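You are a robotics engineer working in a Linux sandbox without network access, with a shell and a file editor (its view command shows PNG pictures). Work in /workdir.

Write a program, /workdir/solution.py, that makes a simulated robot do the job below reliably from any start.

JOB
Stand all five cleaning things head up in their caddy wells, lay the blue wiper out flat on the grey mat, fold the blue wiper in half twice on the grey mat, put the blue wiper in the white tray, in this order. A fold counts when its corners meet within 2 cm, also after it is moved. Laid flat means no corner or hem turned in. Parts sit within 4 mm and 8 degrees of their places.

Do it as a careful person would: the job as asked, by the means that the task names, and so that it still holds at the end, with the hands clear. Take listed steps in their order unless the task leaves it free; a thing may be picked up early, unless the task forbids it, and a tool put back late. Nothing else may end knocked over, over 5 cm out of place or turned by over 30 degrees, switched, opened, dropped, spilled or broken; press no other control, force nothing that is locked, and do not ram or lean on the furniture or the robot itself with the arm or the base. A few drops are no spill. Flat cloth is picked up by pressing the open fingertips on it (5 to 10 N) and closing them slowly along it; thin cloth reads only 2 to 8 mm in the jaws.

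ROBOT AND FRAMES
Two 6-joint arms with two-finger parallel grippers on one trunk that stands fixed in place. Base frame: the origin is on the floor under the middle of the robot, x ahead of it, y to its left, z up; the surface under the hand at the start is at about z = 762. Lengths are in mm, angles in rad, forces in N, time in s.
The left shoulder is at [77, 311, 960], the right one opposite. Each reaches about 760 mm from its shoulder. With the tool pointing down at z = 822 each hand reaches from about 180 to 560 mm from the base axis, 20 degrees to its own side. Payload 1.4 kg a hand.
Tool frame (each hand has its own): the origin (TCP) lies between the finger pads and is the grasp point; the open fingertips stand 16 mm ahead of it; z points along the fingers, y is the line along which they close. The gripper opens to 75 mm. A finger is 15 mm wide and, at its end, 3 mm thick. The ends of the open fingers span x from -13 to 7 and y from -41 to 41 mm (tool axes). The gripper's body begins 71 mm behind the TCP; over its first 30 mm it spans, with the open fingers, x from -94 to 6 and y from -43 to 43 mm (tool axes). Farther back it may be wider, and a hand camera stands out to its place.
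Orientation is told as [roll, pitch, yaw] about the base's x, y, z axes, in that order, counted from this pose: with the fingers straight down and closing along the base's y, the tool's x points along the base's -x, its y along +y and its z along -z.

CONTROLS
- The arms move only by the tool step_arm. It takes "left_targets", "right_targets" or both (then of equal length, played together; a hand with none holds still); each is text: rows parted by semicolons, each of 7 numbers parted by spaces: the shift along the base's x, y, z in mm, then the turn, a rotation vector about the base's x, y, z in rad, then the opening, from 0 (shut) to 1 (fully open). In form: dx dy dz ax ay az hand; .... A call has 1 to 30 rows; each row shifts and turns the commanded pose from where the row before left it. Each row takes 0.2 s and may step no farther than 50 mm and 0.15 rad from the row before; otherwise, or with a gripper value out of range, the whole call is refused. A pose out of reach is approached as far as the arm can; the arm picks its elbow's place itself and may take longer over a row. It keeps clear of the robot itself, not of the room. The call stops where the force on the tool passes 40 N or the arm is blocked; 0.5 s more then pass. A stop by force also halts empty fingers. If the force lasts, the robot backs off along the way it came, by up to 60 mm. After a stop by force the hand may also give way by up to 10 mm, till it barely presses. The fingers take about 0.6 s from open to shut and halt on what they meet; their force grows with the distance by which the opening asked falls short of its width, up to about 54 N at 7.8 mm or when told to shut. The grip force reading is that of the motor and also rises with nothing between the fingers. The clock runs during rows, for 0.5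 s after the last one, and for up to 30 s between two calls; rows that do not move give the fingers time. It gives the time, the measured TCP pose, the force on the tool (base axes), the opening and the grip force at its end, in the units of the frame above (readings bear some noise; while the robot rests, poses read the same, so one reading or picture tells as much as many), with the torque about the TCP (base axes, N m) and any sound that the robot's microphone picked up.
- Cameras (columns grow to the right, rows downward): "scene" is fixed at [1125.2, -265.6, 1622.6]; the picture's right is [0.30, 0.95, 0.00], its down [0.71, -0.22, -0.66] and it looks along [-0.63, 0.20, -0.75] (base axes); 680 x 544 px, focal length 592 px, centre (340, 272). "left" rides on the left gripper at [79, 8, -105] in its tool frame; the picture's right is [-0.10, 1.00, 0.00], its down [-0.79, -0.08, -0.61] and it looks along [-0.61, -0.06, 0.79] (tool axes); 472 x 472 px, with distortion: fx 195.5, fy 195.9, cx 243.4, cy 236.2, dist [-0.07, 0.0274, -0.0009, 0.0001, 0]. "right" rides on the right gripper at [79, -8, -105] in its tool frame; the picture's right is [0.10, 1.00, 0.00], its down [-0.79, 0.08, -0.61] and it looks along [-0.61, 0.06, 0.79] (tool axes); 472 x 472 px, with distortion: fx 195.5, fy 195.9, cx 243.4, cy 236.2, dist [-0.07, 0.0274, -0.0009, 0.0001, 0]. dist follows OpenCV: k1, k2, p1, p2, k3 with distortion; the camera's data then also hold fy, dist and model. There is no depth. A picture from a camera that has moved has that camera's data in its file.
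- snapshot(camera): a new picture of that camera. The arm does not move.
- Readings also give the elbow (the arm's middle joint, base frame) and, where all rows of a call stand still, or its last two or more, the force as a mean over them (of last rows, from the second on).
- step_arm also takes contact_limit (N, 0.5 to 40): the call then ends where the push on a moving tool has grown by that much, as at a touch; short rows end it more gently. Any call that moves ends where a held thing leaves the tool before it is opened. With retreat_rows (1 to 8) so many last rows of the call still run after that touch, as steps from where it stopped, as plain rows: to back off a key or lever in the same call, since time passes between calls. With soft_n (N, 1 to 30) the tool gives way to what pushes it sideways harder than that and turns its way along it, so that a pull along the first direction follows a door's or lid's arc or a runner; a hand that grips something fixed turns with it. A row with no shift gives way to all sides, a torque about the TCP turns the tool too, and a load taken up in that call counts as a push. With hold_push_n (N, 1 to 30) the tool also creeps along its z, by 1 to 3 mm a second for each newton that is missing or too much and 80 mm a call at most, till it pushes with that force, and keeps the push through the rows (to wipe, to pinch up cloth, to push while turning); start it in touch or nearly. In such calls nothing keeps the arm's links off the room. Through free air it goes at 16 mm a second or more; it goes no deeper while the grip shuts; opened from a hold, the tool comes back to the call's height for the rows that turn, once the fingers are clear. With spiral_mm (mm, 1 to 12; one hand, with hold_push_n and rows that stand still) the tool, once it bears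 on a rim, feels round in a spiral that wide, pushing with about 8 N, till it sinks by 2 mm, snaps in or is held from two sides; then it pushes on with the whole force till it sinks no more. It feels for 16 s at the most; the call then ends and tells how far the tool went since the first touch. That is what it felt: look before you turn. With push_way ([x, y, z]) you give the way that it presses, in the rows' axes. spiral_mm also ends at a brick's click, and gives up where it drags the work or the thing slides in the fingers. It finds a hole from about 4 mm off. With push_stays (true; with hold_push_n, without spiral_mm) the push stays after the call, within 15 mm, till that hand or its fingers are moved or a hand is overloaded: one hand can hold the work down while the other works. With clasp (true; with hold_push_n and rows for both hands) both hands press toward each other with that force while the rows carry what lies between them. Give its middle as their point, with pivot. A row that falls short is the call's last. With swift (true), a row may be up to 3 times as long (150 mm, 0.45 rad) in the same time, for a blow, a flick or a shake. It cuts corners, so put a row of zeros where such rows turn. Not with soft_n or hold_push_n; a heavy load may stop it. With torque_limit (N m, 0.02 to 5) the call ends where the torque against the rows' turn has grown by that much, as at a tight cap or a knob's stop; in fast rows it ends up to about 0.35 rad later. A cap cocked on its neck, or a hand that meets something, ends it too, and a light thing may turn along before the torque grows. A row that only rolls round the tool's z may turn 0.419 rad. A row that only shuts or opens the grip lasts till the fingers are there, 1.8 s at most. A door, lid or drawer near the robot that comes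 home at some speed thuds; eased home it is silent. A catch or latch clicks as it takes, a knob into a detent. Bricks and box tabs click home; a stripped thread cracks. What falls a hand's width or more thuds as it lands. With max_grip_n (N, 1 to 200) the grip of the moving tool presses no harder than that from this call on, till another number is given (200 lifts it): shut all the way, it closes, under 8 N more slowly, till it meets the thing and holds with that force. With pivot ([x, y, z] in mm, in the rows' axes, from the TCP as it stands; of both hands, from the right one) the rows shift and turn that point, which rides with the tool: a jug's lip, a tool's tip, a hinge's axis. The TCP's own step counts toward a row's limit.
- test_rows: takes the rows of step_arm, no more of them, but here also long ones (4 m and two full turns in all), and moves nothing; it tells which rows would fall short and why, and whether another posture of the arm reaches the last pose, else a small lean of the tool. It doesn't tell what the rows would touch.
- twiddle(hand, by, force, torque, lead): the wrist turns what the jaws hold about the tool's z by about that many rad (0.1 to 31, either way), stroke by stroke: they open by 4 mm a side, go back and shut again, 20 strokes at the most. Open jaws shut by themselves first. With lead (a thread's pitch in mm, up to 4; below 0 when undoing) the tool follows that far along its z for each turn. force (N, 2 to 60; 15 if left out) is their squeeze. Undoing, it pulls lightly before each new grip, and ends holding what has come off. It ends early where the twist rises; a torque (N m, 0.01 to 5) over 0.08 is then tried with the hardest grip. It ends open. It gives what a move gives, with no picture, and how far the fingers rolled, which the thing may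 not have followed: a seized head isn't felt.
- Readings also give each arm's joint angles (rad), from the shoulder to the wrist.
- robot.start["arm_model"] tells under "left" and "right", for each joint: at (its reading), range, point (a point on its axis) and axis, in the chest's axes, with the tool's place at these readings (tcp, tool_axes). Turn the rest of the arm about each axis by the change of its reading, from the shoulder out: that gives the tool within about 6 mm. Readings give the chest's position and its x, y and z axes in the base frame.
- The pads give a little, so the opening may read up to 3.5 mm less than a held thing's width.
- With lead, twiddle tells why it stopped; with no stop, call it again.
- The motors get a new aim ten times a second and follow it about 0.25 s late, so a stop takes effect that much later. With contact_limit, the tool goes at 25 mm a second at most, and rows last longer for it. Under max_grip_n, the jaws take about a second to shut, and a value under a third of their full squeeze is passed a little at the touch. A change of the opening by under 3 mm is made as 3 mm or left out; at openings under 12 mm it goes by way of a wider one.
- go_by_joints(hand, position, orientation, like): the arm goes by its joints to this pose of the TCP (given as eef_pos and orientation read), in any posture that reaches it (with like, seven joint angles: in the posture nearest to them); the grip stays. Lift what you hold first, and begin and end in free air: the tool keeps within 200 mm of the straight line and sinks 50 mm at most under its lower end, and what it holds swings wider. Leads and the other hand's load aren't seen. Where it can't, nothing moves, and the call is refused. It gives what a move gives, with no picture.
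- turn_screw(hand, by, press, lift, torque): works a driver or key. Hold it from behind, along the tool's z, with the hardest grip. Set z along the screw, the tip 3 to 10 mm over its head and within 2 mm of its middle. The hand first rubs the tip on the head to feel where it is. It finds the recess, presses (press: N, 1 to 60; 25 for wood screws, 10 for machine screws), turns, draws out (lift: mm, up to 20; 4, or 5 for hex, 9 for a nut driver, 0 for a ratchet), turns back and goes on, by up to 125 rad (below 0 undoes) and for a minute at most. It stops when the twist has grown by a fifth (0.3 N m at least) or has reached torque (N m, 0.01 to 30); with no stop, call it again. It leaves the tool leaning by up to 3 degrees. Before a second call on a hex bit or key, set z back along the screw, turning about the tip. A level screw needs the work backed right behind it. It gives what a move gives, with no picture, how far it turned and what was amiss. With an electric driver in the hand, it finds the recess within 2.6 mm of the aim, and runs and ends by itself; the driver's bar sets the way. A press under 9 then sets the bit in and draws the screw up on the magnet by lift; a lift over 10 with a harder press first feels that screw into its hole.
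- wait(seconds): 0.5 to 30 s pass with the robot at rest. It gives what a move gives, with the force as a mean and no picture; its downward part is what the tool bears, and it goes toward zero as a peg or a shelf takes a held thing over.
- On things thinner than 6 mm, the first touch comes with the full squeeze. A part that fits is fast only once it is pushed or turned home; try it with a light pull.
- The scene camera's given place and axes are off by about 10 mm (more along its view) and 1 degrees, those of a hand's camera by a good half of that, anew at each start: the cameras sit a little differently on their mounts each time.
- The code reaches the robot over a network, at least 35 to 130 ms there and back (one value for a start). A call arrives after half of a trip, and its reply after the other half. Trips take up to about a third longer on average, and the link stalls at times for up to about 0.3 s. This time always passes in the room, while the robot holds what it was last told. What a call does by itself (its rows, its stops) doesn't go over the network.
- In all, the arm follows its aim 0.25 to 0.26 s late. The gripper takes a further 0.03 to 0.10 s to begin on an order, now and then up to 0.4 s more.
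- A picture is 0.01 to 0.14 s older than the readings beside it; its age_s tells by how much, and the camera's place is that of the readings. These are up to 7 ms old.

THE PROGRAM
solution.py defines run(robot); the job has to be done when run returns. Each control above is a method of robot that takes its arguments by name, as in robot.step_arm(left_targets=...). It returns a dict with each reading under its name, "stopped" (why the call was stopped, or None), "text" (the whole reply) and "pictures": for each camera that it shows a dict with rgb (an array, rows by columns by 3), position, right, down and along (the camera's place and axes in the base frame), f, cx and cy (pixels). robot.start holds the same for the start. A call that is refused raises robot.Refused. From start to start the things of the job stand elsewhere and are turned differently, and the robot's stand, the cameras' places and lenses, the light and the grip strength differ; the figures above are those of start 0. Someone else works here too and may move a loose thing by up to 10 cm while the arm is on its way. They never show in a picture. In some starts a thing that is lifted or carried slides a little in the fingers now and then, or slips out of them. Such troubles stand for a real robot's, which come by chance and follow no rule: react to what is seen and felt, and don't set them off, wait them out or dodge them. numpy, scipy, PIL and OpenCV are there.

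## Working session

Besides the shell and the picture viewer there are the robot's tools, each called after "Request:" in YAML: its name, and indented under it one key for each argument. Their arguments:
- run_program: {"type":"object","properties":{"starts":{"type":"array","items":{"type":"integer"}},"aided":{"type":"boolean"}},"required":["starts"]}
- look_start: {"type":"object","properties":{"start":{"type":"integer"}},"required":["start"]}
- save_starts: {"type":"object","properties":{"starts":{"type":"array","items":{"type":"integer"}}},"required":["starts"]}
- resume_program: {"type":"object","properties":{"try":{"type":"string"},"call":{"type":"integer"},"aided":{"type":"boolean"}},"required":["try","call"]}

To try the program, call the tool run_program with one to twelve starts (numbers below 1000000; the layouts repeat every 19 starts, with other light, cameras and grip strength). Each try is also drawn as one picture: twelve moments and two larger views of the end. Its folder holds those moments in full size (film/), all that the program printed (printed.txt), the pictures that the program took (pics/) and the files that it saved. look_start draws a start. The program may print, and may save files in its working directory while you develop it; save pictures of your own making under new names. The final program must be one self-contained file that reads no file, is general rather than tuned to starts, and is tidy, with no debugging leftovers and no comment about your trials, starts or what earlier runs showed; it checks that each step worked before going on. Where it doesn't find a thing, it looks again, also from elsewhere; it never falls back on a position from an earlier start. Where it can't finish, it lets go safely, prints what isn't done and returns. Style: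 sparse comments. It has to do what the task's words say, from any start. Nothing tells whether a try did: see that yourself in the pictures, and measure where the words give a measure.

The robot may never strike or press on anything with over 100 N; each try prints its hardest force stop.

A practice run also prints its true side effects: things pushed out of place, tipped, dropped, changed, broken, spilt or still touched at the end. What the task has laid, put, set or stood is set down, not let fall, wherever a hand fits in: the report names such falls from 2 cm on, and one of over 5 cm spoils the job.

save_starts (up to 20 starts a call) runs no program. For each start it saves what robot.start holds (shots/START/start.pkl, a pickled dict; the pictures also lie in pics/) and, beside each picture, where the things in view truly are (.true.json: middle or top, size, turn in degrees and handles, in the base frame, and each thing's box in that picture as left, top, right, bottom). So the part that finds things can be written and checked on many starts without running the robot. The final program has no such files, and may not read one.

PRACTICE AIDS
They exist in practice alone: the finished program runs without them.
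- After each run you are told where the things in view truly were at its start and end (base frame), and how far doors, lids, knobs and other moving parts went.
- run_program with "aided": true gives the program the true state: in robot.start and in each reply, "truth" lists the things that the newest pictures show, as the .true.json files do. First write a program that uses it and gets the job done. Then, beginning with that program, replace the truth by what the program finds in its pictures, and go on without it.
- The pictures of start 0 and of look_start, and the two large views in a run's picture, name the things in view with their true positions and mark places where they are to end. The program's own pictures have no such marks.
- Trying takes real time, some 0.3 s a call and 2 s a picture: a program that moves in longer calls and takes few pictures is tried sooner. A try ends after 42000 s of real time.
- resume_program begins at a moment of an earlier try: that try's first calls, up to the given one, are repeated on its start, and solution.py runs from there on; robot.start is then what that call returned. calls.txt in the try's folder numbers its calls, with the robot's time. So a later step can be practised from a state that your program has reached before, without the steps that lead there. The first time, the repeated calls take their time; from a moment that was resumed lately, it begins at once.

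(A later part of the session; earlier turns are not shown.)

```bash
cd /workdir && cat src/stow.py src/plan.py
```

```text
def upright_of(T):
    """The pose of a round thing with its spin taken out."""
    axis = T[:3, 2]
    across = unit(np.cross(Y, axis) if axis[2] > 0.7 else np.cross(Z, axis))
    return pose(T[:3, 3], np.c_[across, np.cross(axis, across), axis])


class Stower:
    """Finds the cleaning things and stands them in their wells with the left hand."""

    LOOKS = ((330, 480, 990, -0.9, 0.1), (300, 300, 1000, 0, 0), (330, 150, 990, 0.9, 0.1), (490, 360, 970, 0.2, 0.4))
    MORE_LOOKS = ((420, 560, 960, 0.3, 0.3), (590, 300, 950, 0, 0.7), (480, 80, 960, 0.3, 0.4), (300, 60, 980, -0.6, 0.1))

    def __init__(self, rig):
        self.rig, self.arm, self.solids = rig, rig.left, rig.solids
        self.held = None

    def others(self, name):
        return [body for other, body in self.solids.items() if other not in (name, "rest", "tray")]

    def locate_caddy(self, views, *more):
        """Finds the caddy, or corrects its pose and that of the things in it."""
        old, others = self.solids.get("caddy"), self.others("caddy") + list(more)
        body = old and refitted(views, old, others, 0.6)
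        if not old or body.share < 0.6:
            left = FIELD[..., 1] > self.rig.mat.pose[1, 3] - 100
            boxes = likely_boxes(views, "slate", CADDY_HALF, TABLE + CADDY_TOP, np.arange(36) * np.pi / 36, left)
            boxes = [T for box in boxes for T in spun(box, FLIPS) if not old or T[:3, 0] @ old.pose[:3, 0] > 0]
            body = fitted(views, CADDY, boxes + [body.pose] if old else boxes, others, (10, 7, 4, 2, 2))
        compare(self.rig, "caddy", "caddy", body, body and old and (body.pose - old.pose)[:3, 3])  #DBG
        if not body or body.share < 0.4 or body.found < 30:
            return False
        for name in filter(self.seated, SHAPES):
            self.solids[name].pose = body.pose @ inv(old.pose) @ self.solids[name].pose
        self.solids["caddy"] = body
        return True

    def locate(self, views, name):
        """Looks for a thing where it was last seen, and else all over these pictures."""
        shape, others, old = SHAPES[name], self.others(name), self.solids.pop(name, None)
        known = refitted(views, old or Body(shape, seat(self.solids["caddy"], name)), others, 0.4)
        bodies = [known] * int(known.share > 0.22 and known.support > 0.22)
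        stowed = bodies and norm(known.pose[:3, 3] - seat(self.solids["caddy"], name)[:3, 3]) < 6
        if min(known.share, known.support) < (0.3 if stowed else 0.5):
            body = fitted(views, shape, likely_poses(views, name), others)
            bodies += [body] * bool(body and body.share > 0.38 and body.support > 0.35 and body.found > 35)
        compare(self.rig, "locate", name, max(bodies, key=merit) if bodies else known, "" if bodies else "LOST")  #DBG
        if bodies:
            self.note(name, max(bodies, key=merit))
        return bool(bodies)

    def note(self, name, body):
        if body.shape.round:
            body.pose = upright_of(body.pose)
        self.solids[name] = body
        if name == "board brush" and abs(body.pose[2, 2]) < 0.1 and abs(body.pose[2, 3] - TABLE - RAIL - 5) < 4:
            rest = pose(level(apply(body.pose, 56 * Z)) + TABLE * Z, rot(bearing(np.cross(Z, body.pose[:3, 2])) * Z))
            self.solids.setdefault("rest", Body(REST, rest @ pose(-19 * X)))

    def survey(self):
        rig, arm, views = self.rig, self.arm, []
        STATE["tag"] = "find"  #DBG
        for looks in (self.LOOKS, self.MORE_LOOKS):
            for x, y, z, yaw, lean in looks:
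                rig.travel(arm, leaned(arm, tool_pose((x, y, z), yaw, lean, yaw))[0], 1.0)
                views.append(rig.learn(arm) if len(arm.sightings) < 12 else rig.look(arm.side))
            views.append(rig.look("scene"))
            if self.locate_caddy(views) and all([self.locate(views, name) for name in SHAPES]):
                return
        if "caddy" not in self.solids:
            raise Trouble("the caddy isn't in sight")

    def seated(self, name):
        if name not in self.solids:
            return False
        off = inv(seat(self.solids["caddy"], name)) @ self.solids[name].pose
        return norm(off[:2, 3] + 45 * off[:2, 2]) < 5 and abs(off[2, 3]) < 5 and off[2, 2] > 0.98

    def confirm(self, views, name):
        """Corrects a thing's pose by these pictures."""
        body = refitted(views, self.solids[name], self.others(name), 0.5)
        compare(self.rig, "confirm", name, body, "%.2f" % support(views[-1:], body.shape, body.pose, self.others(name)))  #DBG
        if body.share < 0.3 or min(body.support, support(views[-1:], body.shape, body.pose, self.others(name))) < 0.2:
            raise Trouble(f"the {name} isn't where it was seen")
        self.note(name, body)

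    def descend(self, goal, heights, point=TIP):
        """Comes down in steps, each aimed beyond its goal by what the arm trailed in the one before; gives the last lag."""
        arm = self.arm
        lag = lambda: np.clip(apply(arm.aim, point) - apply(arm.pose, point), -12, 12)
        for height in heights:
            if not self.rig.move({arm: shifted(goal, height * Z + lag())}, 5):
                raise Trouble("the left hand was stopped")
        return lag()

    def take(self, move):
        rig, arm, name, shape = self.rig, self.arm, move.name, SHAPES[move.name]
        goal = lambda: self.solids[name].pose @ move.spin @ move.grasp
        width, top = width_in(shape, move.grasp), apply(self.solids[name].pose, shape.length * Z)[2]
        centres, radii = arm.balls(goal())
        near = max(top + 18 - tip_of(goal())[2], 40)
        STATE["tag"] = "hover"  #DBG
        high = TABLE + 140 - (centres[:-12, 2] - radii[:-12]).min()
        rig.travel(arm, leaned(arm, shifted(goal(), max(high, near + 20) * Z))[0], min(1.0, (width + WIDER) / 75))
        views = [rig.look(arm.side)]
        self.confirm(views, name)
        rig.move({arm: leaned(arm, shifted(goal(), near * Z), margin=0.03)}, 20)
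        views.append(rig.look(arm.side))
        self.confirm(views, name)
        if not rig.allows({arm: [goal(), shifted(goal(), 20 * Z)]}, -3, skip=[name, "rest"]):
            raise Trouble(f"there is no room to take the {name}")
        self.descend(goal(), (near - 12, 14, 5, 0))
        log("at", arm.tip - tip_of(goal()), arm.force)  #DBG
        rig.grip({arm: 0.0}, 3, max_grip_n=SQUEEZE[name])
        log("gap", arm.gap - width, arm.squeeze)  #DBG
        if abs(arm.gap - width + 1.5) > 4.5:
            raise Trouble(f"the fingers missed the {name}")
        # The jaws centre the thing and set it square to them.
        off = twist_between(np.eye(4), inv(arm.pose) @ goal()) * vec(1, 0, 1, 0, 1, 0)
        self.hold(self.solids.pop(name).shape, nudged(np.eye(4), off) @ inv(move.grasp))
        self.rise(70)

    def hold(self, shape, held):
        balls = filling(shape)
        self.held, self.arm.load = held, np.c_[apply(held, balls[:, :3]), balls[:, 3]]

    def check_hold(self, move):
        if self.arm.gap < 3:
            raise Trouble(f"the {move.name} has slipped out of the fingers")

    def in_hand(self, view, name):
        """The held thing as this picture shows it: where it was, unless it fits much better slid down or swung round."""
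        arm = self.arm

        def fit(slide, shift, turn, reaches):
            T, lever = arm.pose @ self.held @ pose(-slide * Z), np.kron(np.eye(2), arm.pose[:3, :3])
            lever[:3, 3:] = np.cross(arm.pose[:3, :3].T, T[:3, 3] - arm.tip).T
            body = Body(SHAPES[name], T, lever @ spread_of((shift, 0.7, shift), (0.7, turn, 0.7)) @ lever.T)
            align([view], [body], reaches, self.others(name))
            return body

        near = fit(0, 1.2, 1.5, (5, 3, 2, 2))
        if near.share > 0.72:
            return near
        far = max((fit(slide, 5, 12, (24, 16, 10, 6, 3, 2)[first:]) for slide in range(0, 50, 9) for first in (0, 3)), key=lambda body: body.found)
        return far if far.found > 1.25 * near.found + 3 else near

    def sight(self, move):
        """Measures in one picture how the thing sits in the hand and where its well is."""
        view = self.rig.look(self.arm.side)
        thing = self.in_hand(view, move.name)
        compare(self.rig, "sight0", move.name, thing, apply(inv(self.arm.pose), thing.pose[:3, 3]) - self.held[:3, 3])  #DBG
        self.hold(thing.shape, inv(self.arm.pose) @ thing.pose)
        if move.home and not self.locate_caddy([view], thing):
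            raise Trouble("the caddy isn't where it was seen")

    def goal(self, move):
        return self.solids["caddy"].pose @ move.place @ inv(self.held)

    def bring(self, move):
        """Brings the thing over its place; gives the move, planned anew if the thing or the caddy has shifted too far."""
        rig, arm = self.rig, self.arm
        # At first there is room for a thing that has slid down on the way.
        for height in (48, 25, 25, 25, 25)[int(norm(level(self.goal(move)[:3, 3] - arm.pose[:3, 3])) < 20):]:
            before = self.goal(move)
            STATE["tag"] = "sight"  #DBG
            rig.travel(arm, leaned(arm, shifted(before, (DEPTH + height) * Z), margin=0.04)[0])
            self.check_hold(move)
            self.sight(move)
            if not rig.allows({arm: [self.goal(move), shifted(self.goal(move), (DEPTH + 15) * Z)]}, -2, skip=["caddy"]):
                move = self.replan(move.name, move.home)
            elif height == 25 and norm(twist_between(before, self.goal(move)) * vec(1, 1, 1, 100, 100, 100)) < 5:
                return move
        raise Trouble(f"the hand can't bring the {move.name} to its place")

    def replan(self, name, home):
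        stands = SHAPES[name].length < 100
        for targets in [None] if home else [free_places(self.rig, name, standing) for standing in (stands, not stands)]:
            move = Ways(self.rig, name, np.eye(4)[None], targets, grasp=inv(self.held)).best()
            if np.isfinite(move.cost):
                return move
        raise Trouble(f"the hand can't bring the {name} to its place")

    def enter(self, move, attempt):
        """Dips one edge of the foot into the well, draws it against the wall and rights the thing, pressing lightly."""
        rig, arm, shape, foot = self.rig, self.arm, SHAPES[move.name], self.held[:3, 3]
        mouth = shifted(self.goal(move) @ self.held, DEPTH * Z + 1.3 * np.sqrt(attempt) * heading(2.4 * attempt))
        radius = norm(shape.sections[0][2])
        angle = 0.8 / np.sqrt(radius)

        def tilted(way, part, ahead, up, force=np.zeros(3)):
            return arm.pushing(nudged(mouth, np.r_[ahead * way + up * Z, part * angle * np.cross(Z, way)]) @ inv(self.held), force, foot)

        def ease(way):
            path = np.array([tilted(way, 1, -3, 15), tilted(way, 1, 0, -1, 1.5 * way - 2 * Z)])
            space = min(arm.chain.margin(arm.joints_for(path)).min() * 80, rig.clearance({arm: path}, skip=["caddy"]).min(), 6)
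            return space - abs(abs(way @ path[0, :3, 1]) - attempt % 3 / 2) + 2 * min(arm.joints_for(path[0])[2], 1)

        way = max((heading(bearing(mouth[:3, 0]) + k * np.pi / 4) for k in range(1, 9, 1 if shape.round else 2)), key=ease)
        while angle > 0.1 and ease(way) < 2:
            angle *= 0.8
        lag = self.descend(tilted(way, 1, -3, radius * angle), (14, 8, 5, 3), foot)
        log("rim", apply(arm.pose, foot) - apply(tilted(way, 1, -3, radius * angle + 3), foot), "way", way, "%.1f ease %.1f angle %.2f" % (way @ arm.pose[:3, 1], ease(way), angle))  #DBG
        stops = [tilted(way, 1, -3, 0, -Z), tilted(way, 1, 0, -1, 1.5 * way - 2 * Z), tilted(way, 0.3, 0, -2, way - 3 * Z), tilted(way, 0, 0, -3, -2.5 * Z)]
        rig.move({arm: [shifted(T, lag) for T in stops]}, 6)
        log("in", apply(arm.pose, foot) - mouth[:3, 3], arm.force)  #DBG
        return apply(arm.pose, foot)[2] < mouth[2, 3] - 6

    def set_down(self, move):
        rig, arm = self.rig, self.arm
        for attempt in range(9):
            move = self.bring(move)
            goal, foot = self.goal(move), self.held[:3, 3]
            short = lambda: apply(arm.pose, foot)[2] - apply(goal, foot)[2]
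            if not move.home:
                self.descend(goal, (DEPTH, 16), foot)
                place = nudged(goal @ self.held, twist_between(arm.pose, arm.aim) * vec(0, 0, 0, 1, 1, 0))
                self.descend(place @ inv(self.held), (8, 3, -1, -3), foot)
                log("stood", np.degrees(twist_between(arm.pose, goal)[3:]))  #DBG
            elif self.enter(move, attempt):
                goal = shifted(goal, level(apply(arm.pose, foot) - apply(goal, foot)) / 2)
                rig.move({arm: [goal, arm.pushing(shifted(goal, -3 * Z), -2 * Z, foot)]}, 6)
                if short() > 3:
                    log("WIGGLE", short())  #DBG
                    rocked = [nudged(goal, np.r_[-3 * Z + 4 * heading(k * np.pi / 2) * (k < 6), 0, 0, 0]) for k in range(7)]
                    rig.move({arm: [arm.pushing(T, -4 * Z, foot) for T in rocked]}, 6)
            log("home", apply(arm.pose, foot) - apply(self.goal(move), foot), arm.force)  #DBG
            self.check_hold(move)
            if short() < min(12 + 6 * attempt, 23) or not move.home:
                return self.release(move, self.goal(move) @ self.held)
            slide = short() - DEPTH
            self.rise(max(25 - slide, 25))
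            if slide > 7:
                self.hold(SHAPES[move.name], self.held @ pose(-slide * Z))
        raise Trouble(f"the {move.name} doesn't go into its well")

    def release(self, move, place):
        rig, arm, shape = self.rig, self.arm, SHAPES[move.name]
        rig.move({arm: arm.pose}, 6)
        rig.grip({arm: min(1.0, (max(arm.gap, width_in(shape, move.grasp)) + 8) / 75)}, max_grip_n=200)
        self.note(move.name, Body(shape, place))
        self.held, arm.load = None, np.zeros((0, 4))
        self.rise(max(apply(place, shape.length * Z)[2] + 20 - arm.tip[2], 40))

    def rise(self, height):
        start = self.arm.pose
        self.rig.play({self.arm: leaned(self.arm, between(start, shifted(start, height * Z), 6), margin=0.03)})

    def let_go(self, move):
        """Sets the thing down on the mat, if the hand still has it, and draws the hand clear."""
        rig, arm = self.rig, self.arm
        if self.held is not None and arm.gap > 3:
            self.rise(35)
            with suppress(Trouble):
                return self.set_down(self.replan(move.name, False))
        if self.held is not None and arm.gap > 3:
            log("LAST RESORT", why())  #DBG
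            low = np.min(apply(arm.pose, arm.load[:, :3])[:, 2] - arm.load[:, 3]) - MAT_TOP
            goals = [shifted(arm.pose, level(T[:3, 3] - arm.tip) - low * Z) for T in free_places(rig, move.name, True)[::24]]
            for goal in [goal for goal in goals if rig.allows({arm: [goal, shifted(goal, 40 * Z)]})][:1]:
                with suppress(Trouble):
                    rig.travel(arm, shifted(goal, 40 * Z))
                    rig.move({arm: goal}, 5, contact_limit=12)
        if self.held is not None:
            self.release(move, arm.pose @ self.held)
        elif arm.opening < 0.1:
            self.release(move, self.solids[move.name].pose)

    def stow_all(self):
        """Gives the names of the things that aren't in their wells at the end."""
        failed, idle, unseated = [], 0, lambda: [name for name in SHAPES if not self.seated(name)]
        for left in range(12, -1, -1):
            self.survey()
            checkpoint(self.rig, "found")  #DBG
            if not unseated() or not left or idle == 2:
                break
            idle += 1
            while names := [name for name in unseated() if name in self.solids]:
                move = plan_moves(self.rig, names, failed)[0]
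                log("MOVE", move.name, move.home, "cost %.1f lean %.1f h%.0f" % (move.cost, np.arctan2(-move.grasp[2, 0], -move.grasp[2, 2]), tip_of(move.grasp)[2]), 'up %.0f' % move.place[2, 2])  #DBG
                if np.isinf(move.cost):
                    break
                idle = 0
                try:
                    self.take(move)
                    self.set_down(move)
                except Trouble as trouble:
                    log("TROUBLE", trouble, why()); STATE["tag"] = "trouble"; self.rig.look("left"); self.rig.look("scene")  #DBG
                    failed.append(move)
                    self.let_go(move)
                    break
                checkpoint(self.rig, "stowed")  #DBG
                if not move.home:
                    break
        return unseated()
GRIP_HEIGHTS = {"alcohol dispenser": (37, 44, 52), "swab tube": (44, 58), "flux pen": (42, 49, 56, 66, 76),
                "board brush": (48, 56, 66, 76, 86), "gel bottle": (37, 46)}
SQUEEZE = {"alcohol dispenser": 30, "swab tube": 20, "flux pen": 35, "board brush": 40, "gel bottle": 20}
DEPTH, WIDER = 30.0, 13.0
ANY_SPIN, FLIPS = np.arange(24) * np.pi / 12, np.array([0, np.pi])
# The place is given in the caddy's frame; a move that doesn't go home ends on the mat.
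Move = namedtuple("Move", "cost name grasp spin home place")


def spun(T, spins):
    return T @ np.array([pose(R=R) for R in turns(Z, np.atleast_1d(spins))]).reshape(np.shape(spins) + (4, 4))


def seat(caddy, well):
    return caddy.pose @ pose((WELLS[well][0], 0, CADDY_TOP - DEPTH))


def width_in(shape, grasp):
    half = shape.sections[0][2]
    return 2 * (half if shape.round else np.abs(grasp[:2, 1]) @ half)


def filling(shape):
    """Balls that fill a thing, in its own frame."""
    heights = np.linspace(shape.radius * 0.7, shape.length - shape.radius * 0.7, 7)
    return np.c_[np.outer(heights, Z), np.full(7, shape.radius)]


def homes(rig, name):
    return spun(seat(rig.solids["caddy"], name), ANY_SPIN if SHAPES[name].round else FLIPS)


def free_places(rig, name, standing):
    """Poses for a thing on a free part of the mat, each with its half turn next."""
    shape = SHAPES[name]
    spots = [rig.mat.pose[:3, 3] + (x, y, 0) for x in (-60, 0, 70) for y in (60, 130)]
    poses = [pose(spot, rot(yaw / 2 * Z)) if standing else
             pose(spot + np.min(shape.sections[0][2]) * Z, lying(yaw)) @ pose(-shape.length / 2 * Z)
             for spot in spots for yaw in ANY_SPIN[::2]]
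    gaps = [min(body.gap(apply(T, filling(shape)[:, :3])).min() for other, body in rig.solids.items() if other != name) for T in poses]
    return np.concatenate([spun(T, FLIPS) for T, gap in zip(poses, gaps) if gap >= min(60, max(gaps) - 20)])


def grasps(name, standing):
    """Tool poses in a thing's frame, each with a cost. With a lean above zero the camera sees the thing's foot."""
    shape, found = SHAPES[name], []
    if standing:
        ways = [(lean, 7 * np.sin(lean) - 3 * np.cos(lean), 0.8 * abs(lean - 0.15) + 2 * max(-lean, 0)) for lean in np.arange(-0.75, 1.21, 0.15)]
    else:
        ways = [(sign * lean, sign * (under - corner * np.cos(lean) - np.sin(lean)), abs(lean - 1.1) + cost + 0.04 * (10 - under) ** 2)
                for sign, corner, cost in ((1, 8, 0), (-1, 5, 3.5)) for lean in np.arange(0.7, 1.51, 0.1) for under in (3.5, 6.5, 10)]
    for side, height, (lean, deeper, cost) in itertools.product((np.pi / 2, 0)[:1 + (standing and not shape.round)], GRIP_HEIGHTS[name], ways):
        grasp = at_tip(height * Z + deeper * heading(side), tool_pose((0, 0, 0), side, lean, side))
        hand = hand_balls(width_in(shape, grasp) + WIDER)
        if (shape.gap(apply(grasp, hand[:, :3])) - hand[:, 3]).min() > 4:
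            found.append((grasp, cost + 0.005 * abs(height - 0.45 * shape.length)))
    return (np.array(column) for column in zip(*found))


def crowding(gap, least=2.0, ample=14.0):
    return np.where(gap < least, np.inf, (1.5 * np.maximum(ample - gap, 0) / (ample - least)) ** 2)


class Ways:
    """The costs of moving a thing: by grasp, by the pose in which it is taken and by the pose in which it is set down."""

    def __init__(self, rig, name, sources, targets=None, failed=(), grasp=None):
        self.rig, self.name, self.sources, self.home = rig, name, sources, targets is None
        self.targets = homes(rig, name) if self.home else targets
        self.grasps, self.cost = grasps(name, sources[0, 2, 2] > 0.7) if grasp is None else (grasp[None], np.zeros(1))
        for move in failed:
            self.cost += (move.name == name) * 2 * (np.linalg.norm(self.grasps - move.grasp, axis=(1, 2)) < 5)
        self.ends = [self.rate(sources, WIDER) if grasp is None else (np.zeros((1, 1)), {}), self.rate(self.targets, 8)]

    def rate(self, poses, wider):
        """What each grasp at each pose costs by itself, and what each other thing adds when loose and when stowed."""
        count = 1200 // len(poses)
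        owns, extras = zip(*(self.rate_some(self.grasps[k:k + count], poses, wider) for k in range(0, len(self.grasps), count)))
        return np.concatenate(owns), {name: np.concatenate([extra[name] for extra in extras], 1) for name in extras[0]}

    def rate_some(self, grasps, poses, wider):
        arm, solids, shape = self.rig.left, self.rig.solids, SHAPES[self.name]
        tools = poses @ grasps[:, None]
        joints = np.array([arm.joints_for(pose(rise * Z) @ tools) for rise in (0, 60)])
        own = crowding(arm.chain.margin(joints).min(0), 0.06, 0.25) / 2 + 6 * np.abs(tools[..., 2, 1])
        own += crowding(joints[..., 2].min(0), 0.4, 1.0)
        able = np.isfinite(own)
        extras = {name: np.zeros((2,) + own.shape) for name in SHAPES if name in solids and name != self.name}
        if not able.any():
            return own, extras
        widths = np.array([round(width_in(shape, grasp)) for grasp in grasps])[able.nonzero()[0]]
        centres, radii = arm.balls(tools[able], 0)
        for width in set(widths):
            centres[widths == width] = arm.balls(tools[able][widths == width], width + wider)[0]
        centres, radii = centres[:, len(arm.load):], radii[len(arm.load):]
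        heights = centres[..., 2] - radii - TABLE
        own[able] += crowding(heights[:, radii < 15].min(1), -2.5, 0) + crowding(heights[:, radii > 15].min(1), 8, 60) / 2
        own[able] += crowding(np.min([room((centres + rise * Z, radii), []) for rise in (0, 35, 70)], 0), 2, 24)
        gap = lambda body: nearness((centres, radii), body)
        own[able] += sum(crowding(gap(solids[name]), 0.5, 5) / 2 for name in ("caddy", "rest") if name in solids)
        sight = np.linspace(poses[able.nonzero()[1], :3, 3], centres[:, -13], 12, axis=1) + 35 * Z, np.full(12, 5.0)
        for name in extras:
            for extra, body in zip(extras[name], (solids[name], Body(SHAPES[name], seat(solids["caddy"], name)))):
                extra[able] = crowding(gap(body)) + (nearness(sight, body) < 0)
                extra[:, body.gap(poses[:, :3, 3] + 12 * poses[:, :3, 2]) < np.min(shape.sections[0][2]) - 4] = np.inf
        return own, extras

    def costs(self, done):
        taking, setting = (own + sum(extra[int(name in done)] for name, extra in extras.items()) for own, extras in self.ends)
        return self.cost[:, None], taking, setting

    def onward(self, done):
        """The least cost from each source pose or its half turn."""
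        grasping, taking, setting = self.costs(done)
        return (grasping + taking + setting.min(1, keepdims=True)).min(0).reshape(-1, 2).min(1).repeat(2)

    def best(self, done=(), more=0):
        grasping, taking, setting = self.costs(done)
        costs = grasping + taking.min(1, keepdims=True) + setting + more
        grasp, target = np.unravel_index(costs.argmin(), costs.shape)
        spin = inv(self.sources[0]) @ self.sources[taking[grasp].argmin()]
        return Move(costs.min(), self.name, self.grasps[grasp], spin, self.home, inv(self.rig.solids["caddy"].pose) @ self.targets[target])


def plan_moves(rig, names, failed=()):
    """The moves that stow these things, in the order that leaves the hand the most room."""
    rolls = np.add.outer(FLIPS, (0, -0.13, 0.13, -0.26, 0.26, -0.39, 0.39)).ravel()
    direct, detours = {}, {name: [] for name in names}
    for name in names:
        body = rig.solids[name]
        lies = body.pose[2, 2] < 0.7
        sources = spun(body.pose, FLIPS if not body.shape.round else rolls if lies else ANY_SPIN)
        direct[name] = Ways(rig, name, sources, failed=failed)
        if max(direct[name].best(done).cost for done in ((), names)) > 4:
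            # On the mat the hand can take a thing anew from a better side.
            for standing in (True, False)[:1 + lies]:
                stops = free_places(rig, name, standing)
                detours[name].append((Ways(rig, name, sources, stops, failed), Ways(rig, name, stops), 3 if standing else 1))

    @functools.cache
    def best(name, done):
        moves = [there.best(done, onward.onward(done) + more) for there, onward, more in detours[name]]
        return min([direct[name].best(done), *moves], key=lambda move: move.cost)

    def total(moves):
        return sum(min(move.cost, 100 - k) - k * sum(other.name == move.name for other in failed) for k, move in enumerate(moves))

    return min(([best(name, frozenset(order[:k])) for k, name in enumerate(order)] for order in itertools.permutations(names)), key=total)
```

```bash
cd /workdir && cat src/cam.py src/find.py src/models.py && cat cams.py && cat cv.py && cat sp.sh
```

```text
# Ranges of log(red / green), log(blue / green) and brightness, where the mat reads (140, 140, 140).
COLOURS = {
    "mat": ((-0.08, 0.10), (-0.07, 0.07), (80, 215)),
    "table": ((-1.6, -0.13), (-0.25, 0.03), (12, 170)),
    "wiper": ((-0.85, -0.15), (0.14, 0.50), (28, 255)),
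    "slate": ((-0.22, 0.00), (0.10, 0.32), (50, 215)),
    "white": ((-0.13, 0.12), (-0.10, 0.08), (70, 260)),
    "tray": ((-0.06, 0.12), (-0.09, 0.06), (95, 260)),
    "frosted": ((-0.15, 0.15), (-0.10, 0.08), (45, 220)),
    "black": ((-0.10, 0.25), (-0.08, 0.22), (5, 95)),
    "green": ((-1.8, -0.35), (-0.9, -0.33), (25, 170)),
    "orange": ((0.25, 1.3), (-1.9, -0.35), (55, 260)),
    "yellow": ((-0.03, 0.20), (-2.2, -0.50), (70, 260)),
    "blue": ((-2.6, -0.45), (0.28, 1.0), (35, 260)),
    "bristle": ((0.08, 0.28), (-0.50, -0.16), (50, 235)),
}


def likeness(rgb, colour):
    red, green, blue = (rgb[..., k] + 6.0 for k in range(3))
    value = np.maximum(np.maximum(red, green), blue) - 6.0
    soft = 0.035 + 1.2 / green
    (r0, r1), (b0, b1), (v0, v1) = COLOURS[colour]
    r, b = np.log(red / green), np.log(blue / green)
    out = (np.maximum(np.maximum(r0 - r, r - r1), 0) ** 2 + np.maximum(np.maximum(b0 - b, b - b1), 0) ** 2) / soft ** 2
    out += (np.maximum(v0 - value, 0) / (0.15 * v0)) ** 2 + (np.maximum(value - v1, 0) / (0.1 * v1)) ** 2
    return np.exp(-0.5 * out)


class View:
    """A colour-balanced picture with its lens and the camera's pose."""

    def __init__(self, picture, gain=(1.06, 1.0, 1.0)):
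        self.raw = np.asarray(picture["rgb"])
        self.height, self.width = self.raw.shape[:2]
        axes = np.array([picture[k] for k in ("right", "down", "along")], float).T
        self.told = pose(picture["position"], Rotation.from_matrix(axes).as_matrix())
        self.pose, self.spread = self.told, None
        self.focal = vec(picture["f"], picture.get("fy", picture["f"]))
        self.centre = vec(picture["cx"], picture["cy"]) - 0.5
        self.dist = np.array(picture.get("dist", [0] * 5), float)
        self.image = cv2.GaussianBlur(self.raw.astype(np.float32), (0, 0), 0.6) * np.float32(gain)
        self.covered = np.zeros((self.height, self.width), np.float32)
        self.maps = {}

    @property
    def eye(self):
        return self.pose[:3, 3]

    def distort(self, x, y):
        k1, k2, p1, p2, k3 = self.dist
        r2 = np.minimum(x * x + y * y, 5.0)
        gain = 1 + r2 * (k1 + r2 * (k2 + r2 * k3))
        return (x * gain + 2 * p1 * x * y + p2 * (r2 + 2 * x * x),
                y * gain + p1 * (r2 + 2 * y * y) + 2 * p2 * x * y)

    def pixels(self, local):
        depth = np.maximum(local[..., 2], 0.01)
        bent = self.distort(local[..., 0] / depth, local[..., 1] / depth)
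        return np.stack(bent, -1) * self.focal + self.centre

    def project(self, points):
        return self.pixels(apply(inv(self.pose), points))

    def rays(self, pixels):
        seen = (np.asarray(pixels, float) - self.centre) / self.focal
        flat = seen.copy()
        for _ in range(12):
            flat += 0.8 * (seen - np.stack(self.distort(flat[..., 0], flat[..., 1]), -1))
        return unit(np.concatenate([flat, np.ones_like(flat[..., :1])], -1)) @ self.pose[:3, :3].T

    def on_level(self, pixels, z):
        rays = self.rays(pixels)
        return self.eye + rays * (z - self.eye[2]) / np.minimum(rays[..., 2:], -1e-3)

    def sample(self, pixels, image=None):
        image = self.image if image is None else image
        shape = np.shape(pixels)[:-1]
        flat = np.clip(np.reshape(pixels, (-1, 2)), -10, 2000)
        padded = np.zeros(((len(flat) // 512 + 1) * 512, 2), np.float32)
        padded[:len(flat)] = flat
        got = cv2.remap(image, padded.reshape(-1, 512, 2), None, cv2.INTER_LINEAR, borderMode=cv2.BORDER_REPLICATE)
        return got.reshape(len(padded), -1)[:len(flat)].reshape(shape + image.shape[2:])

    def shows(self, pixels, border=3):
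        inside = ((pixels[..., 0] > border) & (pixels[..., 0] < self.width - 1 - border)
                  & (pixels[..., 1] > border) & (pixels[..., 1] < self.height - 1 - border))
        return inside & (self.sample(pixels, self.covered) < 0.5)

    def map(self, colour):
        if colour not in self.maps:
            self.maps[colour] = likeness(self.image, colour).astype(np.float32)
        return self.maps[colour]

    def evidence(self, points, colour):
        """How much the picture shows this colour at these places, and which of them it shows at all."""
        pixels = self.project(points)
        shown = self.shows(pixels)
        return self.sample(pixels, self.map(colour)) * shown, shown

    def cover(self, corners):
        """Marks what a convex solid with these corners hides."""
        local = apply(inv(self.pose), corners)
        pairs = np.triu_indices(len(local), 1)
        local = np.concatenate([local[pairs[0]] * f + local[pairs[1]] * (1 - f) for f in np.linspace(0, 1, 5)])
        local = local[local[:, 2] > 0.3 * np.linalg.norm(local, axis=1)]
        if len(local) > 2:
            hull = cv2.convexHull(np.round(self.pixels(local)).astype(np.int32))
            cv2.fillConvexPoly(self.covered, hull, 1.0)

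    def cover_balls(self, centres, radii):
        for local, radius in zip(apply(inv(self.pose), centres), radii):
            if local[2] > 0.3 * norm(local):
                size = self.focal[0] * (radius + 6) * norm(local) / local[2] ** 2
                cv2.circle(self.covered, tuple(int(round(v)) for v in self.pixels(local)), int(size) + 1, 1.0, -1)
MARKS = {"alcohol dispenser": 1, "swab tube": 1, "flux pen": 0, "board brush": 2, "gel bottle": 0}
CELL = 5.0
FIELD = np.stack(np.meshgrid(np.arange(150, 860, CELL), np.arange(-720, 760, CELL), [0], indexing="ij"), -1)[:, :, 0]


def agreed(views, points, colour):
    """The share of the views that show this colour at each point."""
    found, shown = np.sum([view.evidence(points, colour) for view in views], 0)
    return np.float32(found / (shown + 0.3))


def section_support(views, section, feet, axes, others=()):
    """How well a section's colour shows on the near side of a thing, and not beside it."""
    foot, top, half, _, colour = section
    middles = feet[..., None, :] + axes[..., None, :] * np.linspace(foot, top, 3 + int(top - foot) // 20)[1:-1, None]
    total, weights = 0, 0.3
    for view in views:
        across = np.cross(axes[..., None, :], unit(view.eye - middles))
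        found, shown = view.evidence(middles + np.min(half) * np.cross(unit(across), axes[..., None, :]), colour)
        shown = shown & ~hidden(middles, view.eye, others) if others else shown
        beside = sum(view.evidence(middles + way * (np.max(half) + 10) * unit(across), colour)[0] for way in (-1, 1))
        sharpness = np.minimum(2 * view.focal[0] / np.linalg.norm(view.eye - middles, axis=-1), 1)
        weight = shown * sharpness ** 2 * np.clip(np.linalg.norm(across, axis=-1) * 2 - 0.4, 0, 1)
        total += (weight * found * (1 - beside * (0.25 if colour in ("white", "frosted", "black") else 0.5))).mean(-1)
        weights += weight.mean(-1)
    return (total + 0.15 * bool(others)) / weights


def support(views, shape, poses, others=()):
    shares = [section_support(views, section, poses[..., :3, 3], poses[..., :3, 2], others) for section in shape.sections if section[4]]
    return np.exp(np.log(np.add(shares, 0.02)).mean(0))


def lying(yaw):
    return rot(yaw * Z) @ rot(np.pi / 2 * X)


def likely_poses(views, name):
    """Poses, standing or lying, at which the pictures show a cleaning thing's colours; the best first."""
    shape, poses = SHAPES[name], []
    mark, thickness = shape.sections[MARKS[name]], np.min(shape.sections[0][2])
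    height = (mark[0] + mark[1]) / 2
    best = lambda score, count: FIELD.reshape(-1, 3)[np.argsort(-score.ravel())[:count]]
    poses += [pose(foot + TABLE * Z) for foot in best(section_support(views, mark, FIELD + TABLE * Z, Z), 150)]
    for z in (TABLE + thickness, TABLE + RAIL + thickness):
        found = agreed(views, FIELD + z * Z, mark[4])
        found = cv2.blur(found, (3, 3)) - cv2.blur(found, (13, 13))
        spots = np.concatenate([best(found, 100), best(found * (found == ndimage.maximum_filter(found, 5)), 40)]) + z * Z
        poses += [pose(spot - height * R[:, 2], R) for R in map(lying, np.arange(48) * np.pi / 24) for spot in spots]
    poses = np.array(poses)
    return distinct(poses, support(views, shape, poses), shape.length * Z)


def distinct(poses, scores, end, count=5):
    kept = []
    while len(kept) < count and scores.max() > 0.1:
        kept.append(poses[scores.argmax()])
        moved = poses - kept[-1]
        scores = np.where(np.linalg.norm(moved[:, :3, 3], axis=1) + np.linalg.norm(moved[:, :3] @ np.r_[end, 1], axis=1) < 30 * len(kept), 0, scores)
    return kept


def likely_boxes(views, colour, half, z, yaws, free=True):
    """Poses of level rectangles of this colour that stand out from what is round them."""
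    own, bare = (agreed(views, FIELD + z * Z, name) * free for name in (colour, "table"))
    ticks = np.arange(-40, 41) * CELL
    offsets = np.stack(np.meshgrid(ticks, ticks, [0], indexing="ij"), -1)[:, :, 0]
    poses, scores = [], []
    for yaw in yaws:
        out = (np.abs(offsets @ rot(yaw * Z))[..., :2] - half).max(-1)
        inner, ring = (np.float32(mask / mask.sum()) for mask in (out < 0, (out > 0) & (out < 25)))
        score = cv2.filter2D(own, -1, inner - ring) - cv2.filter2D(bare, -1, inner)
        poses.append(pose(FIELD.reshape(-1, 3)[score.argmax()] + TABLE * Z, rot(yaw * Z)))
        scores.append(score.max())
    return distinct(np.array(poses), np.array(scores), half[0] * X, 3)


def fitted(views, shape, poses, others=(), reaches=(7, 4, 2, 2)):
    """The body whose outline fits the pictures best, starting from each of these poses."""
    bodies = []
    for T in poses:
        tilt = 0.7 if T[2, 2] > 0.99 else 8 if T[2, 2] > 0.1 else 1.5
        bodies.append(Body(shape, T, spread_of(vec(1, 1, 0.3 if tilt < 1 else 0.5) * reaches[0], (tilt, tilt, 5))))
        align(views, bodies[-1:], reaches, others)
        bodies[-1].spread = None
        bodies[-1].support = float(support(views, shape, bodies[-1].pose, others)) if shape in SHAPES.values() else 1.0
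    return max(bodies, key=merit, default=None)


def merit(body):
    return body.share * body.support * body.found ** 0.5


def refitted(views, old, others, enough):
    """A body fitted near its old pose or, where too little of its outline is found there, farther off."""
    near = fitted(views, old.shape, [old.pose], others)
    if near.share > enough:
        return near
    far = fitted(views, old.shape, [old.pose], others, (20, 14, 9, 6, 4, 2, 2))
    return far if merit(far) > 1.3 * merit(near) else near


def locate_tray(rig):
    arm, views, beside = rig.right, [], rig.mat.gap(FIELD + MAT_TOP * Z) > 5
    for place in (None, tool_pose((480, -330, 970), 0, 0.4, 0), tool_pose((480, -150, 970), -0.8, 0.4, -0.8)):
        if place is not None:
            rig.travel(arm, leaned(arm, place)[0])
        views.append(rig.look("scene" if place is None else arm.side))
        tray = fitted(views, TRAY, likely_boxes(views, "tray", (110, 110), TABLE + 12, np.arange(18) * np.pi / 36, beside))
        compare(rig, "tray", "wiper tray", tray) if 0 else log("tray", tray and "%.2f" % tray.share, tray and truth(rig, "wiper tray") and level(tray.pose[:3, 3] - fixed(rig, truth(rig, "wiper tray")["top"])))  #DBG
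        if tray and tray.share > 0.45:
            rig.solids["tray"] = tray
            return tray.pose
    raise Trouble("the white tray isn't in sight")
TABLE, MAT_TOP, RAIL = 760.0, 761.2, 10.0
MAT_HALF = vec(195.3, 200.3)
CADDY_HALF, CADDY_TOP = (106.0, 29.0), 35.7
# Each well's place along the caddy and its half size.
WELLS = {"alcohol dispenser": (-76.0, 22.5), "swab tube": (-24.0, 15.5), "flux pen": (14.0, 7.9),
         "board brush": (48.0, (10.7, 6.7)), "gel bottle": (86.0, 11.7)}
SHAPES = {
    "alcohol dispenser": Shape([(0, 34.7, 22.2, 22.2, "white"), (34.7, 60.3, 22, 22, "green"),
                                (60.3, 64, 22.2, 22.2, "white"), (64, 72, 22.2, 15, "white"),
                                (72, 86, 14, 14, None), (86, 92, 15, 18, None)]),
    "swab tube": Shape([(0, 35, 15, 15, "frosted"), (35, 67.8, 15.2, 15.2, "orange"), (67.8, 71, 15, 15, None),
                        (71, 85, 15.5, 15.5, "orange")]),
    "flux pen": Shape([(0.5, 88.3, 7.5, 7.5, "yellow"), (88.3, 119, 7.5, 6.7, "black")]),
    "board brush": Shape([(0, 98, (10, 5), (10, 5), "black"), (98, 109.5, (10, 5), (10, 5), None),
                          (109.5, 128, (9.3, 5), (9.3, 5), "bristle")]),
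    "gel bottle": Shape([(0, 32.7, 11, 11, "blue"), (32.7, 54.9, 11.3, 11.3, "white"), (54.9, 62.7, 11, 8.3, "blue"),
                         (62.7, 73.2, 6.7, 6.7, "white"), (73.2, 88, 3, 2, None)]),
}


def mat_shape():
    shape = Shape([(-2, 0, MAT_HALF, MAT_HALF, None)], step=9, beside="table")
    shape.add_rim(shape.ring(MAT_HALF, 0), "mat")
    return shape


def caddy_shape():
    shape = Shape([(0, CADDY_TOP, CADDY_HALF, CADDY_HALF, None)], step=4)
    shape.add_rim(shape.ring(CADDY_HALF, CADDY_TOP), "slate")
    for place, half in WELLS.values():
        shape.add_rim(Shape([(0, 1, half, half, None)]).ring(half, CADDY_TOP) + place * X, "slate", hole=True)
    return shape


MAT, CADDY = mat_shape(), caddy_shape()
TRAY = Shape([(0, 25, (109, 109), (110, 110), "tray")], step=8, hollow=Shape([(-50, 80, (102, 102), (102, 102), None)]))
REST = Shape([(0, RAIL + 3, (41, 31), (41, 31), None)], hollow=Shape([(-50, 80, (90, 20), (90, 20), None)]))
BEAM = Body(Shape([(0, 62, (160, 434), (160, 434), None)]), pose((0, 0, 794)))
import json,glob,re,numpy as np
seen={}
for f in sorted(glob.glob('runs/*_start*/pics/000_scene.json'))+sorted(glob.glob('shots/*/pics/000_scene.json')):
    n=int(re.search(r'(?:start|shots/)(\d+)',f).group(1))
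    if n not in seen: seen[n]=json.load(open(f))
mats={n:next(t['top'] for t in json.load(open(f'shots/{n}/pics/000_scene.true.json'))['things'] if t['name']=='grey mat') for n in range(19)}
rows=[]
for n,j in seen.items():
    d=np.array(j['position'])-mats[n%19]
    rows.append((np.degrees(np.arctan2(d[1],d[0])),np.degrees(np.arctan2(d[2],np.hypot(*d[:2]))),np.linalg.norm(d),j['f'],n))
rows.sort()
if __name__=='__main__':
    print(len(rows)); print(' '.join('%d:%.0f/%.0f'%(r[4],r[0],r[1]) for r in rows if abs(r[0])>55))
    a=np.array(rows); print('elev',a[:,1].min(),a[:,1].max(),'mm/px',np.percentile(a[:,2]/a[:,3],[0,50,100]))
# cv.py ncols size run_start:lo-hi[/tag,tag] ... : upright crops of hand views / scene crops round the cloth, with true corners
exec(open('dev.py').read())
nc,S=int(sys.argv[1]),int(sys.argv[2]); ims=[]
for a in sys.argv[3:]:
    a,_,tags=a.partition('/'); r,rg=a.split(':'); r=r.replace('_','_start'); D=load_run('runs/'+r)
    rgs=[list(map(int,x.split('-'))) for x in rg.split(',')]
    for e in D['log']:
        if not any(x[0]<=e['n']<=x[-1] for x in rgs) or tags and e['tag'] not in tags.split(','): continue
        v=view_of(e); t=tdict(e['truth'] or []).get('blue wiper'); im=np.clip(v.raw*v.image.mean((0,1))/v.raw.mean((0,1))*1.15,0,255).astype(np.uint8)
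        c=fixed_of(D,np.array(t['own_corners'])) if t else np.zeros((0,3)); px=v.project(c)
        if e['cam']=='scene':
            m=ndimage.label(v.map('wiper')>.6)[0]; m=m==1+np.bincount(m.ravel())[1:].argmax(); ys,xs=np.nonzero(m)
            h=max(np.ptp(xs),np.ptp(ys))//2+14; o=vec((xs.min()+xs.max())//2-h,(ys.min()+ys.max())//2-h); w=2*h
        else:
            w=int(os.environ.get('W',260)); o=vec(243-w//2,215-w*.6)
        s=S/w; A=np.array([[s,0,-o[0]*s],[0,s,-o[1]*s]])
        if e['cam']!='scene': A=np.array([[-1,0,S],[0,-1,S]])@np.r_[A,[[0,0,1]]]
        im=cv2.warpAffine(im,A,(S,S),flags=cv2.INTER_CUBIC)
        for k,p in enumerate(px): dots(im,A@np.r_[p,1],[(255,0,0),(0,255,0),(255,255,0),(255,0,255)][k],r=2)
        text(im,f"{r[9:]} #{e['n']} {e['tag']}"); ims.append(im)
save('a',grid(ims,nc))
#!/bin/bash
# sp.sh NNN [starts] : compact spreading history
for d in runs/$1_start${2:-*}; do echo "== ${d#runs/}"; grep -E 'SURVEY|CHOICE|TROUBLE|flaws|ironed|span|PAIRS|NOTE turned' $d/dbg.txt | sed -E 's/^\[[0-9]+ (#[0-9]+)\] SURVEY open ([0-9.]+) area [0-9.]+ misfit (\[[^]]*\]).*/\n\1 S\2/; s/^\[[0-9]+ #[0-9]+\] //; s/span ([0-9]+).*/sp\1/; s/ironed.*/iron/; s/ [rl] reach .*//; s/CHOICE //; s/NOTE //; s/\. +/ /g; s/\.\]/]/g; s/ rel .*//' | tr '\n' ' ' | sed -E 's/ +/ /g; s/ #/ | #/g'; echo; done
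```

```bash
cd /workdir && cp -r src old/src_107 && cat t_c2.py && python3 t_c2.py 2>&1 | tail -50
```

```text
# corner angle after close looks vs truth, over many runs
exec(open('dev.py').read())
rows=[]
for d in sorted(glob.glob('runs/*_start*')):
    if not os.path.exists(d+'/log.pkl') or not os.path.exists(d+'/dbg.txt') or 'flaws' not in open(d+'/dbg.txt').read(): continue
    try: D=load_run(d)
    except Exception as x: continue
    S=None
    for e in D['log']:
        try:
            if e['cam']=='scene' and e['tag']=='survey': last=e; S=None
            elif e['tag']=='examine':
                if S is None:
                    S=Sheet(view_of(last)); Q=sorted(S.quad(),key=lambda c:-c[0]); own=fixed_of(D,np.array(tdict(last['truth'])['blue wiper']['own_corners'])); b0=S.misfit(SIDE,SIDE)[2]; Q0=S.quad(); a0=[S.corner_near(c).angle for c in Q0]
                if S.area<.85*SIDE**2 or not Q: continue
                v=covered_view(D,e); c=Q.pop(0); S.refine(v,c,130); j=np.linalg.norm(Q0-c,axis=1).argmin(); c=S.quad()[j]; k=np.linalg.norm(own-c,axis=1).argmin()
                c2=c+18*np.sign(level(S.middle-c)); im,f=top_view(v,c2,40,.5); im=np.ascontiguousarray(im); dots(im,f(own),(255,0,0),r=2)
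                r=(S.corner_near(c).angle,a0[j],S.misfit(SIDE,SIDE)[2][j],b0[j],norm((own[k]-c)[:2]),own[k,2]-762)
                text(im,'%.2f %.2f b%.0f %.0f'%r[:4],sc=.4); text(im,'m%.0f z%.0f'%r[4:],(3,155),sc=.4); rows.append((r,im))
        except Exception as x: pass
pickle.dump(rows,open('corners.pkl','wb'))
rows.sort(key=lambda r:r[0][0]); a=np.array([r[0] for r in rows]); print(len(a),np.histogram(a[:,0],np.arange(1.3,2.6,.1)))
sel=[r[1] for r in rows if (r[0][0]>1.78 or r[0][4]>12) and r[0][2]<17]; print(len(sel)); save('a',grid(sel[::max(1,len(sel)//66+ (len(sel)>66))][:66],11))
192 (array([ 0,  0, 10, 59, 58, 45,  7,  5,  2,  1,  2,  3]), array([1.3, 1.4, 1.5, 1.6, 1.7, 1.8, 1.9, 2. , 2.1, 2.2, 2.3, 2.4, 2.5]))
67
```

```bash
cd /workdir && ./sp.sh 107 57; ./sp.sh 107 74; ./sp.sh 107 58
```

```text
== 107_start57
 | #221 S0.27 drag [3] [2] sp277 | #263 S0.76 hem [0 1] [4 3] TROUBLE the fingers don't get hold of the blue wiper | #299 S0.75 hem [0 1] [5 2] TROUBLE the fingers don't get hold of the blue wiper | #336 S0.74 hem [0 1] [4 4] sp206 | #365 S0.97 flaws 8 4 [9 6 0 2] [3 6 2 2] true [2 7 5 4] iron | #382 S0.97 flaws 8 4 [7 6 1 2] [2 6 1 2] true [2 7 5 4] sp269 | #415 S0.51 PAIRS 1 [7 9] xy [7 9] | #428 S0.27 PAIRS 2 [13 10 8 5 5 4] xy [13 10 8 4 5 3] | #441 S0.23 | #447 S0.26 PAIRS 2 [11 8 9 5 8 10] xy [11 8 9 5 7 9] TROUBLE SETBACK the blue wiper doesn't lie folded in the tray | #448 S0.26 PAIRS 2 [11 8 9 5 8 10] xy [11 8 9 5 7 9] | #449 S0.26 drag [3] [1] TROUBLE the hanging wiper isn't in sight | #479 S0.15 drag [2] [20] TROUBLE the hanging wiper isn't in sight | #506 S0.16 drag [1] [56] TROUBLE the hanging wiper isn't in sight | #528 S0.19 drag [2] [58] TROUBLE there is no room to carry the blue wiper | #565 S0.2 drag [2] [1] sp267 | #606 S0.5 drag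 [0] [11] sp301 | #653 S0.54 drag [2] [82] sp229 TROUBLE there is no room to lay the blue wiper down | #699 S0.29 drag [0] [76] sp307 | #745 S0.61 TROUBLE SETBACK the blue wiper could not be laid flat TROUBLE END the blue wiper could not be laid flat 
== 107_start74
 | #190 S0.3 drag [3] [8] sp297 | #231 S0.59 hem [2 1] [2 4] sp219 | #259 S0.97 flaws 9 5 [7 4 4 1] [7 3 3 1] true [8 3 4 5] sp265 | #294 S0.5 PAIRS 1 [5 7] xy [4 7] | #307 S0.27 PAIRS 2 [ 4 16 18 15 17 6] xy [ 2 16 17 15 17 4] | #320 S0.21 | #326 S0.23 PAIRS 2 [ 4 20 25 18 23 7] xy [ 2 20 25 17 23 6] TROUBLE SETBACK the blue wiper doesn't lie folded in the tray | #327 S0.23 PAIRS 2 [ 4 20 25 18 23 7] xy [ 2 20 25 17 23 6] | #328 S0.23 drag [0] [6] TROUBLE the hanging wiper isn't in sight | #356 S0.16 drag [2] [132] TROUBLE the hanging wiper isn't in sight | #384 S0.16 drag [3] [33] TROUBLE the hanging wiper isn't in sight | #405 S0.18 drag [0] [161] TROUBLE the hanging wiper isn't in sight | #434 S0.14 drag [0] [25] sp267 | #479 S0.46 hem [1 0] [1 4] sp219 | #507 S0.96 flaws 13 4 [1 2 2 4] [2 2 2 5] true [3 2 3 4] sp266 | #540 S0.5 PAIRS 1 [4 1] xy [4 0] | #553 S0.25 PAIRS 2 [ 7 13 6 6 6 11] xy [ 6 12 6 6 4 9] | #566 S0.2 | #572 S0.21 PAIRS 2 [ 7 8 31 1 38 39] xy [ 7 8 31 1 38 39] TROUBLE SETBACK the blue wiper doesn't lie folded in the tray TROUBLE END the blue wiper doesn't lie folded in the tray 
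== 107_start58
TROUBLE the gel bottle has slipped out of the fingers | #243 S0.23 drag [3] [7] sp279 | #288 S0.38 drag [1] [2] sp320 | #332 S0.52 hem [1 2] [3 2] TROUBLE the fingers don't get hold of the blue wiper | #372 S0.51 drag [3] [2] sp284 | #416 S0.37 drag [1] [2] sp244 | #461 S0.43 drag [3] [3] sp304 | #506 S0.56 hem [2 1] [2 1] sp220 | #536 S0.93 flaws 27 4 [8 4 1 2] [5 7 1 1] true [ 7 6 4 11] hem [0 3] [2 2] sp217 | #572 S0.98 TROUBLE SETBACK the blue wiper could not be laid flat TROUBLE END the blue wiper could not be laid flat 
```

```bash
cd /workdir && python3 -c "
import pickle,numpy as np
np.set_printoptions(precision=2,suppress=True,linewidth=150)
a=np.array([r[0] for r in pickle.load(open('corners.pkl','rb'))])
s=a[:,0]+a[:,1]; o=np.argsort(-s)
print('sum close scene bclose bscene miss z')
for r,x in zip(a[o][:48],s[o]): print('%.2f %.2f %.2f | %2.0f %2.0f | m%2.0f z%2.0f'%(x,*r),end='\n' )
print('rest: miss>11 or z>6'); 
for r,x in zip(a[o][48:],s[o][48:]):
    if r[4]>11 or r[5]>7: print('%.2f %.2f %.2f | %2.0f %2.0f | m%2.0f z%2.0f'%(x,*r))
"
```

```text
sum close scene bclose bscene miss z
4.70 2.35 2.35 | 24 24 | m21 z26
4.66 2.48 2.18 | 20 18 | m39 z 1
4.63 2.13 2.50 | 25 17 | m26 z 1
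4.62 2.39 2.23 | 20 19 | m40 z 1
4.59 2.40 2.19 | 23 27 | m47 z 2
4.56 2.41 2.15 | 24 28 | m47 z 2
4.54 2.22 2.31 | 12 12 | m14 z10
4.29 2.06 2.23 | 14 10 | m21 z 1
4.29 2.07 2.22 | 15 12 | m21 z 1
4.28 2.17 2.11 |  6 10 | m 9 z 1
4.26 2.03 2.23 | 16 24 | m33 z 1
4.24 1.96 2.28 | 34 25 | m36 z 1
4.20 1.99 2.21 | 26 31 | m41 z 1
4.07 1.86 2.21 |  4 16 | m 4 z 1
3.93 1.90 2.03 |  6  7 | m 5 z 9
3.91 1.80 2.11 |  5  7 | m 4 z 1
3.82 2.04 1.77 |  5  6 | m 9 z 1
3.78 1.72 2.06 |  5 17 | m 5 z 1
3.77 2.02 1.75 |  4  6 | m 9 z 1
3.77 1.96 1.81 |  4  4 | m 4 z 1
3.75 1.98 1.77 |  2  4 | m 4 z 1
3.75 1.89 1.86 |  5  4 | m 3 z 4
3.73 1.73 2.00 |  2  2 | m 5 z 1
3.72 1.74 1.98 |  1  3 | m 5 z 1
3.72 1.69 2.03 |  5 10 | m 4 z 2
3.71 2.00 1.72 |  4  3 | m 6 z 1
3.71 1.77 1.94 |  9 10 | m 9 z 1
3.70 1.80 1.89 |  3  9 | m 1 z 1
3.69 1.73 1.96 |  3  5 | m 4 z 2
3.69 1.97 1.71 |  4  4 | m 6 z 1
3.68 1.76 1.92 |  3  8 | m 2 z 2
3.68 1.81 1.87 |  5  7 | m 4 z 3
3.67 1.87 1.80 |  4  8 | m 5 z 1
3.66 1.85 1.82 |  6  7 | m 5 z 1
3.66 1.73 1.93 |  3  4 | m 3 z 1
3.66 1.86 1.80 |  7  6 | m 7 z 1
3.65 1.81 1.84 |  6  7 | m 7 z 1
3.64 1.80 1.84 |  5  7 | m 4 z 1
3.64 1.78 1.86 |  8 11 | m 7 z 1
3.63 1.83 1.80 |  7  6 | m 8 z 1
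3.63 1.72 1.91 |  6 10 | m 6 z 1
3.63 1.78 1.85 |  9 12 | m 7 z 1
3.61 1.80 1.81 |  7  8 | m 7 z 1
3.59 1.88 1.71 |  3  4 | m 6 z 1
3.58 1.73 1.85 |  6  7 | m 5 z 1
3.58 1.64 1.94 |  2  2 | m 2 z 1
3.58 1.85 1.74 |  5  4 | m 0 z 1
3.58 1.80 1.78 |  4  4 | m 2 z 5
rest: miss>11 or z>6
3.58 1.85 1.73 |  6  9 | m 6 z14
3.55 1.62 1.94 | 11 13 | m12 z 8
3.48 1.55 1.93 |  8 12 | m10 z 8
3.46 1.73 1.73 |  9 10 | m12 z 1
3.43 1.56 1.87 |  1  2 | m11 z 1
3.43 1.73 1.70 |  6  1 | m 4 z10
3.42 1.69 1.73 |  2  1 | m 3 z 8
3.39 1.71 1.68 |  5  1 | m37 z 2
3.38 1.76 1.63 |  5  1 | m 3 z10
3.35 1.69 1.65 |  2  1 | m 2 z 8
3.32 1.69 1.62 |  8  9 | m11 z 1
3.24 1.58 1.65 |  4  3 | m11 z 1
```

```bash
cd /workdir && W=440 python3 cv.py 7 230 107_74:326-434/survey,air,lifted
```

```text
(no output)
```

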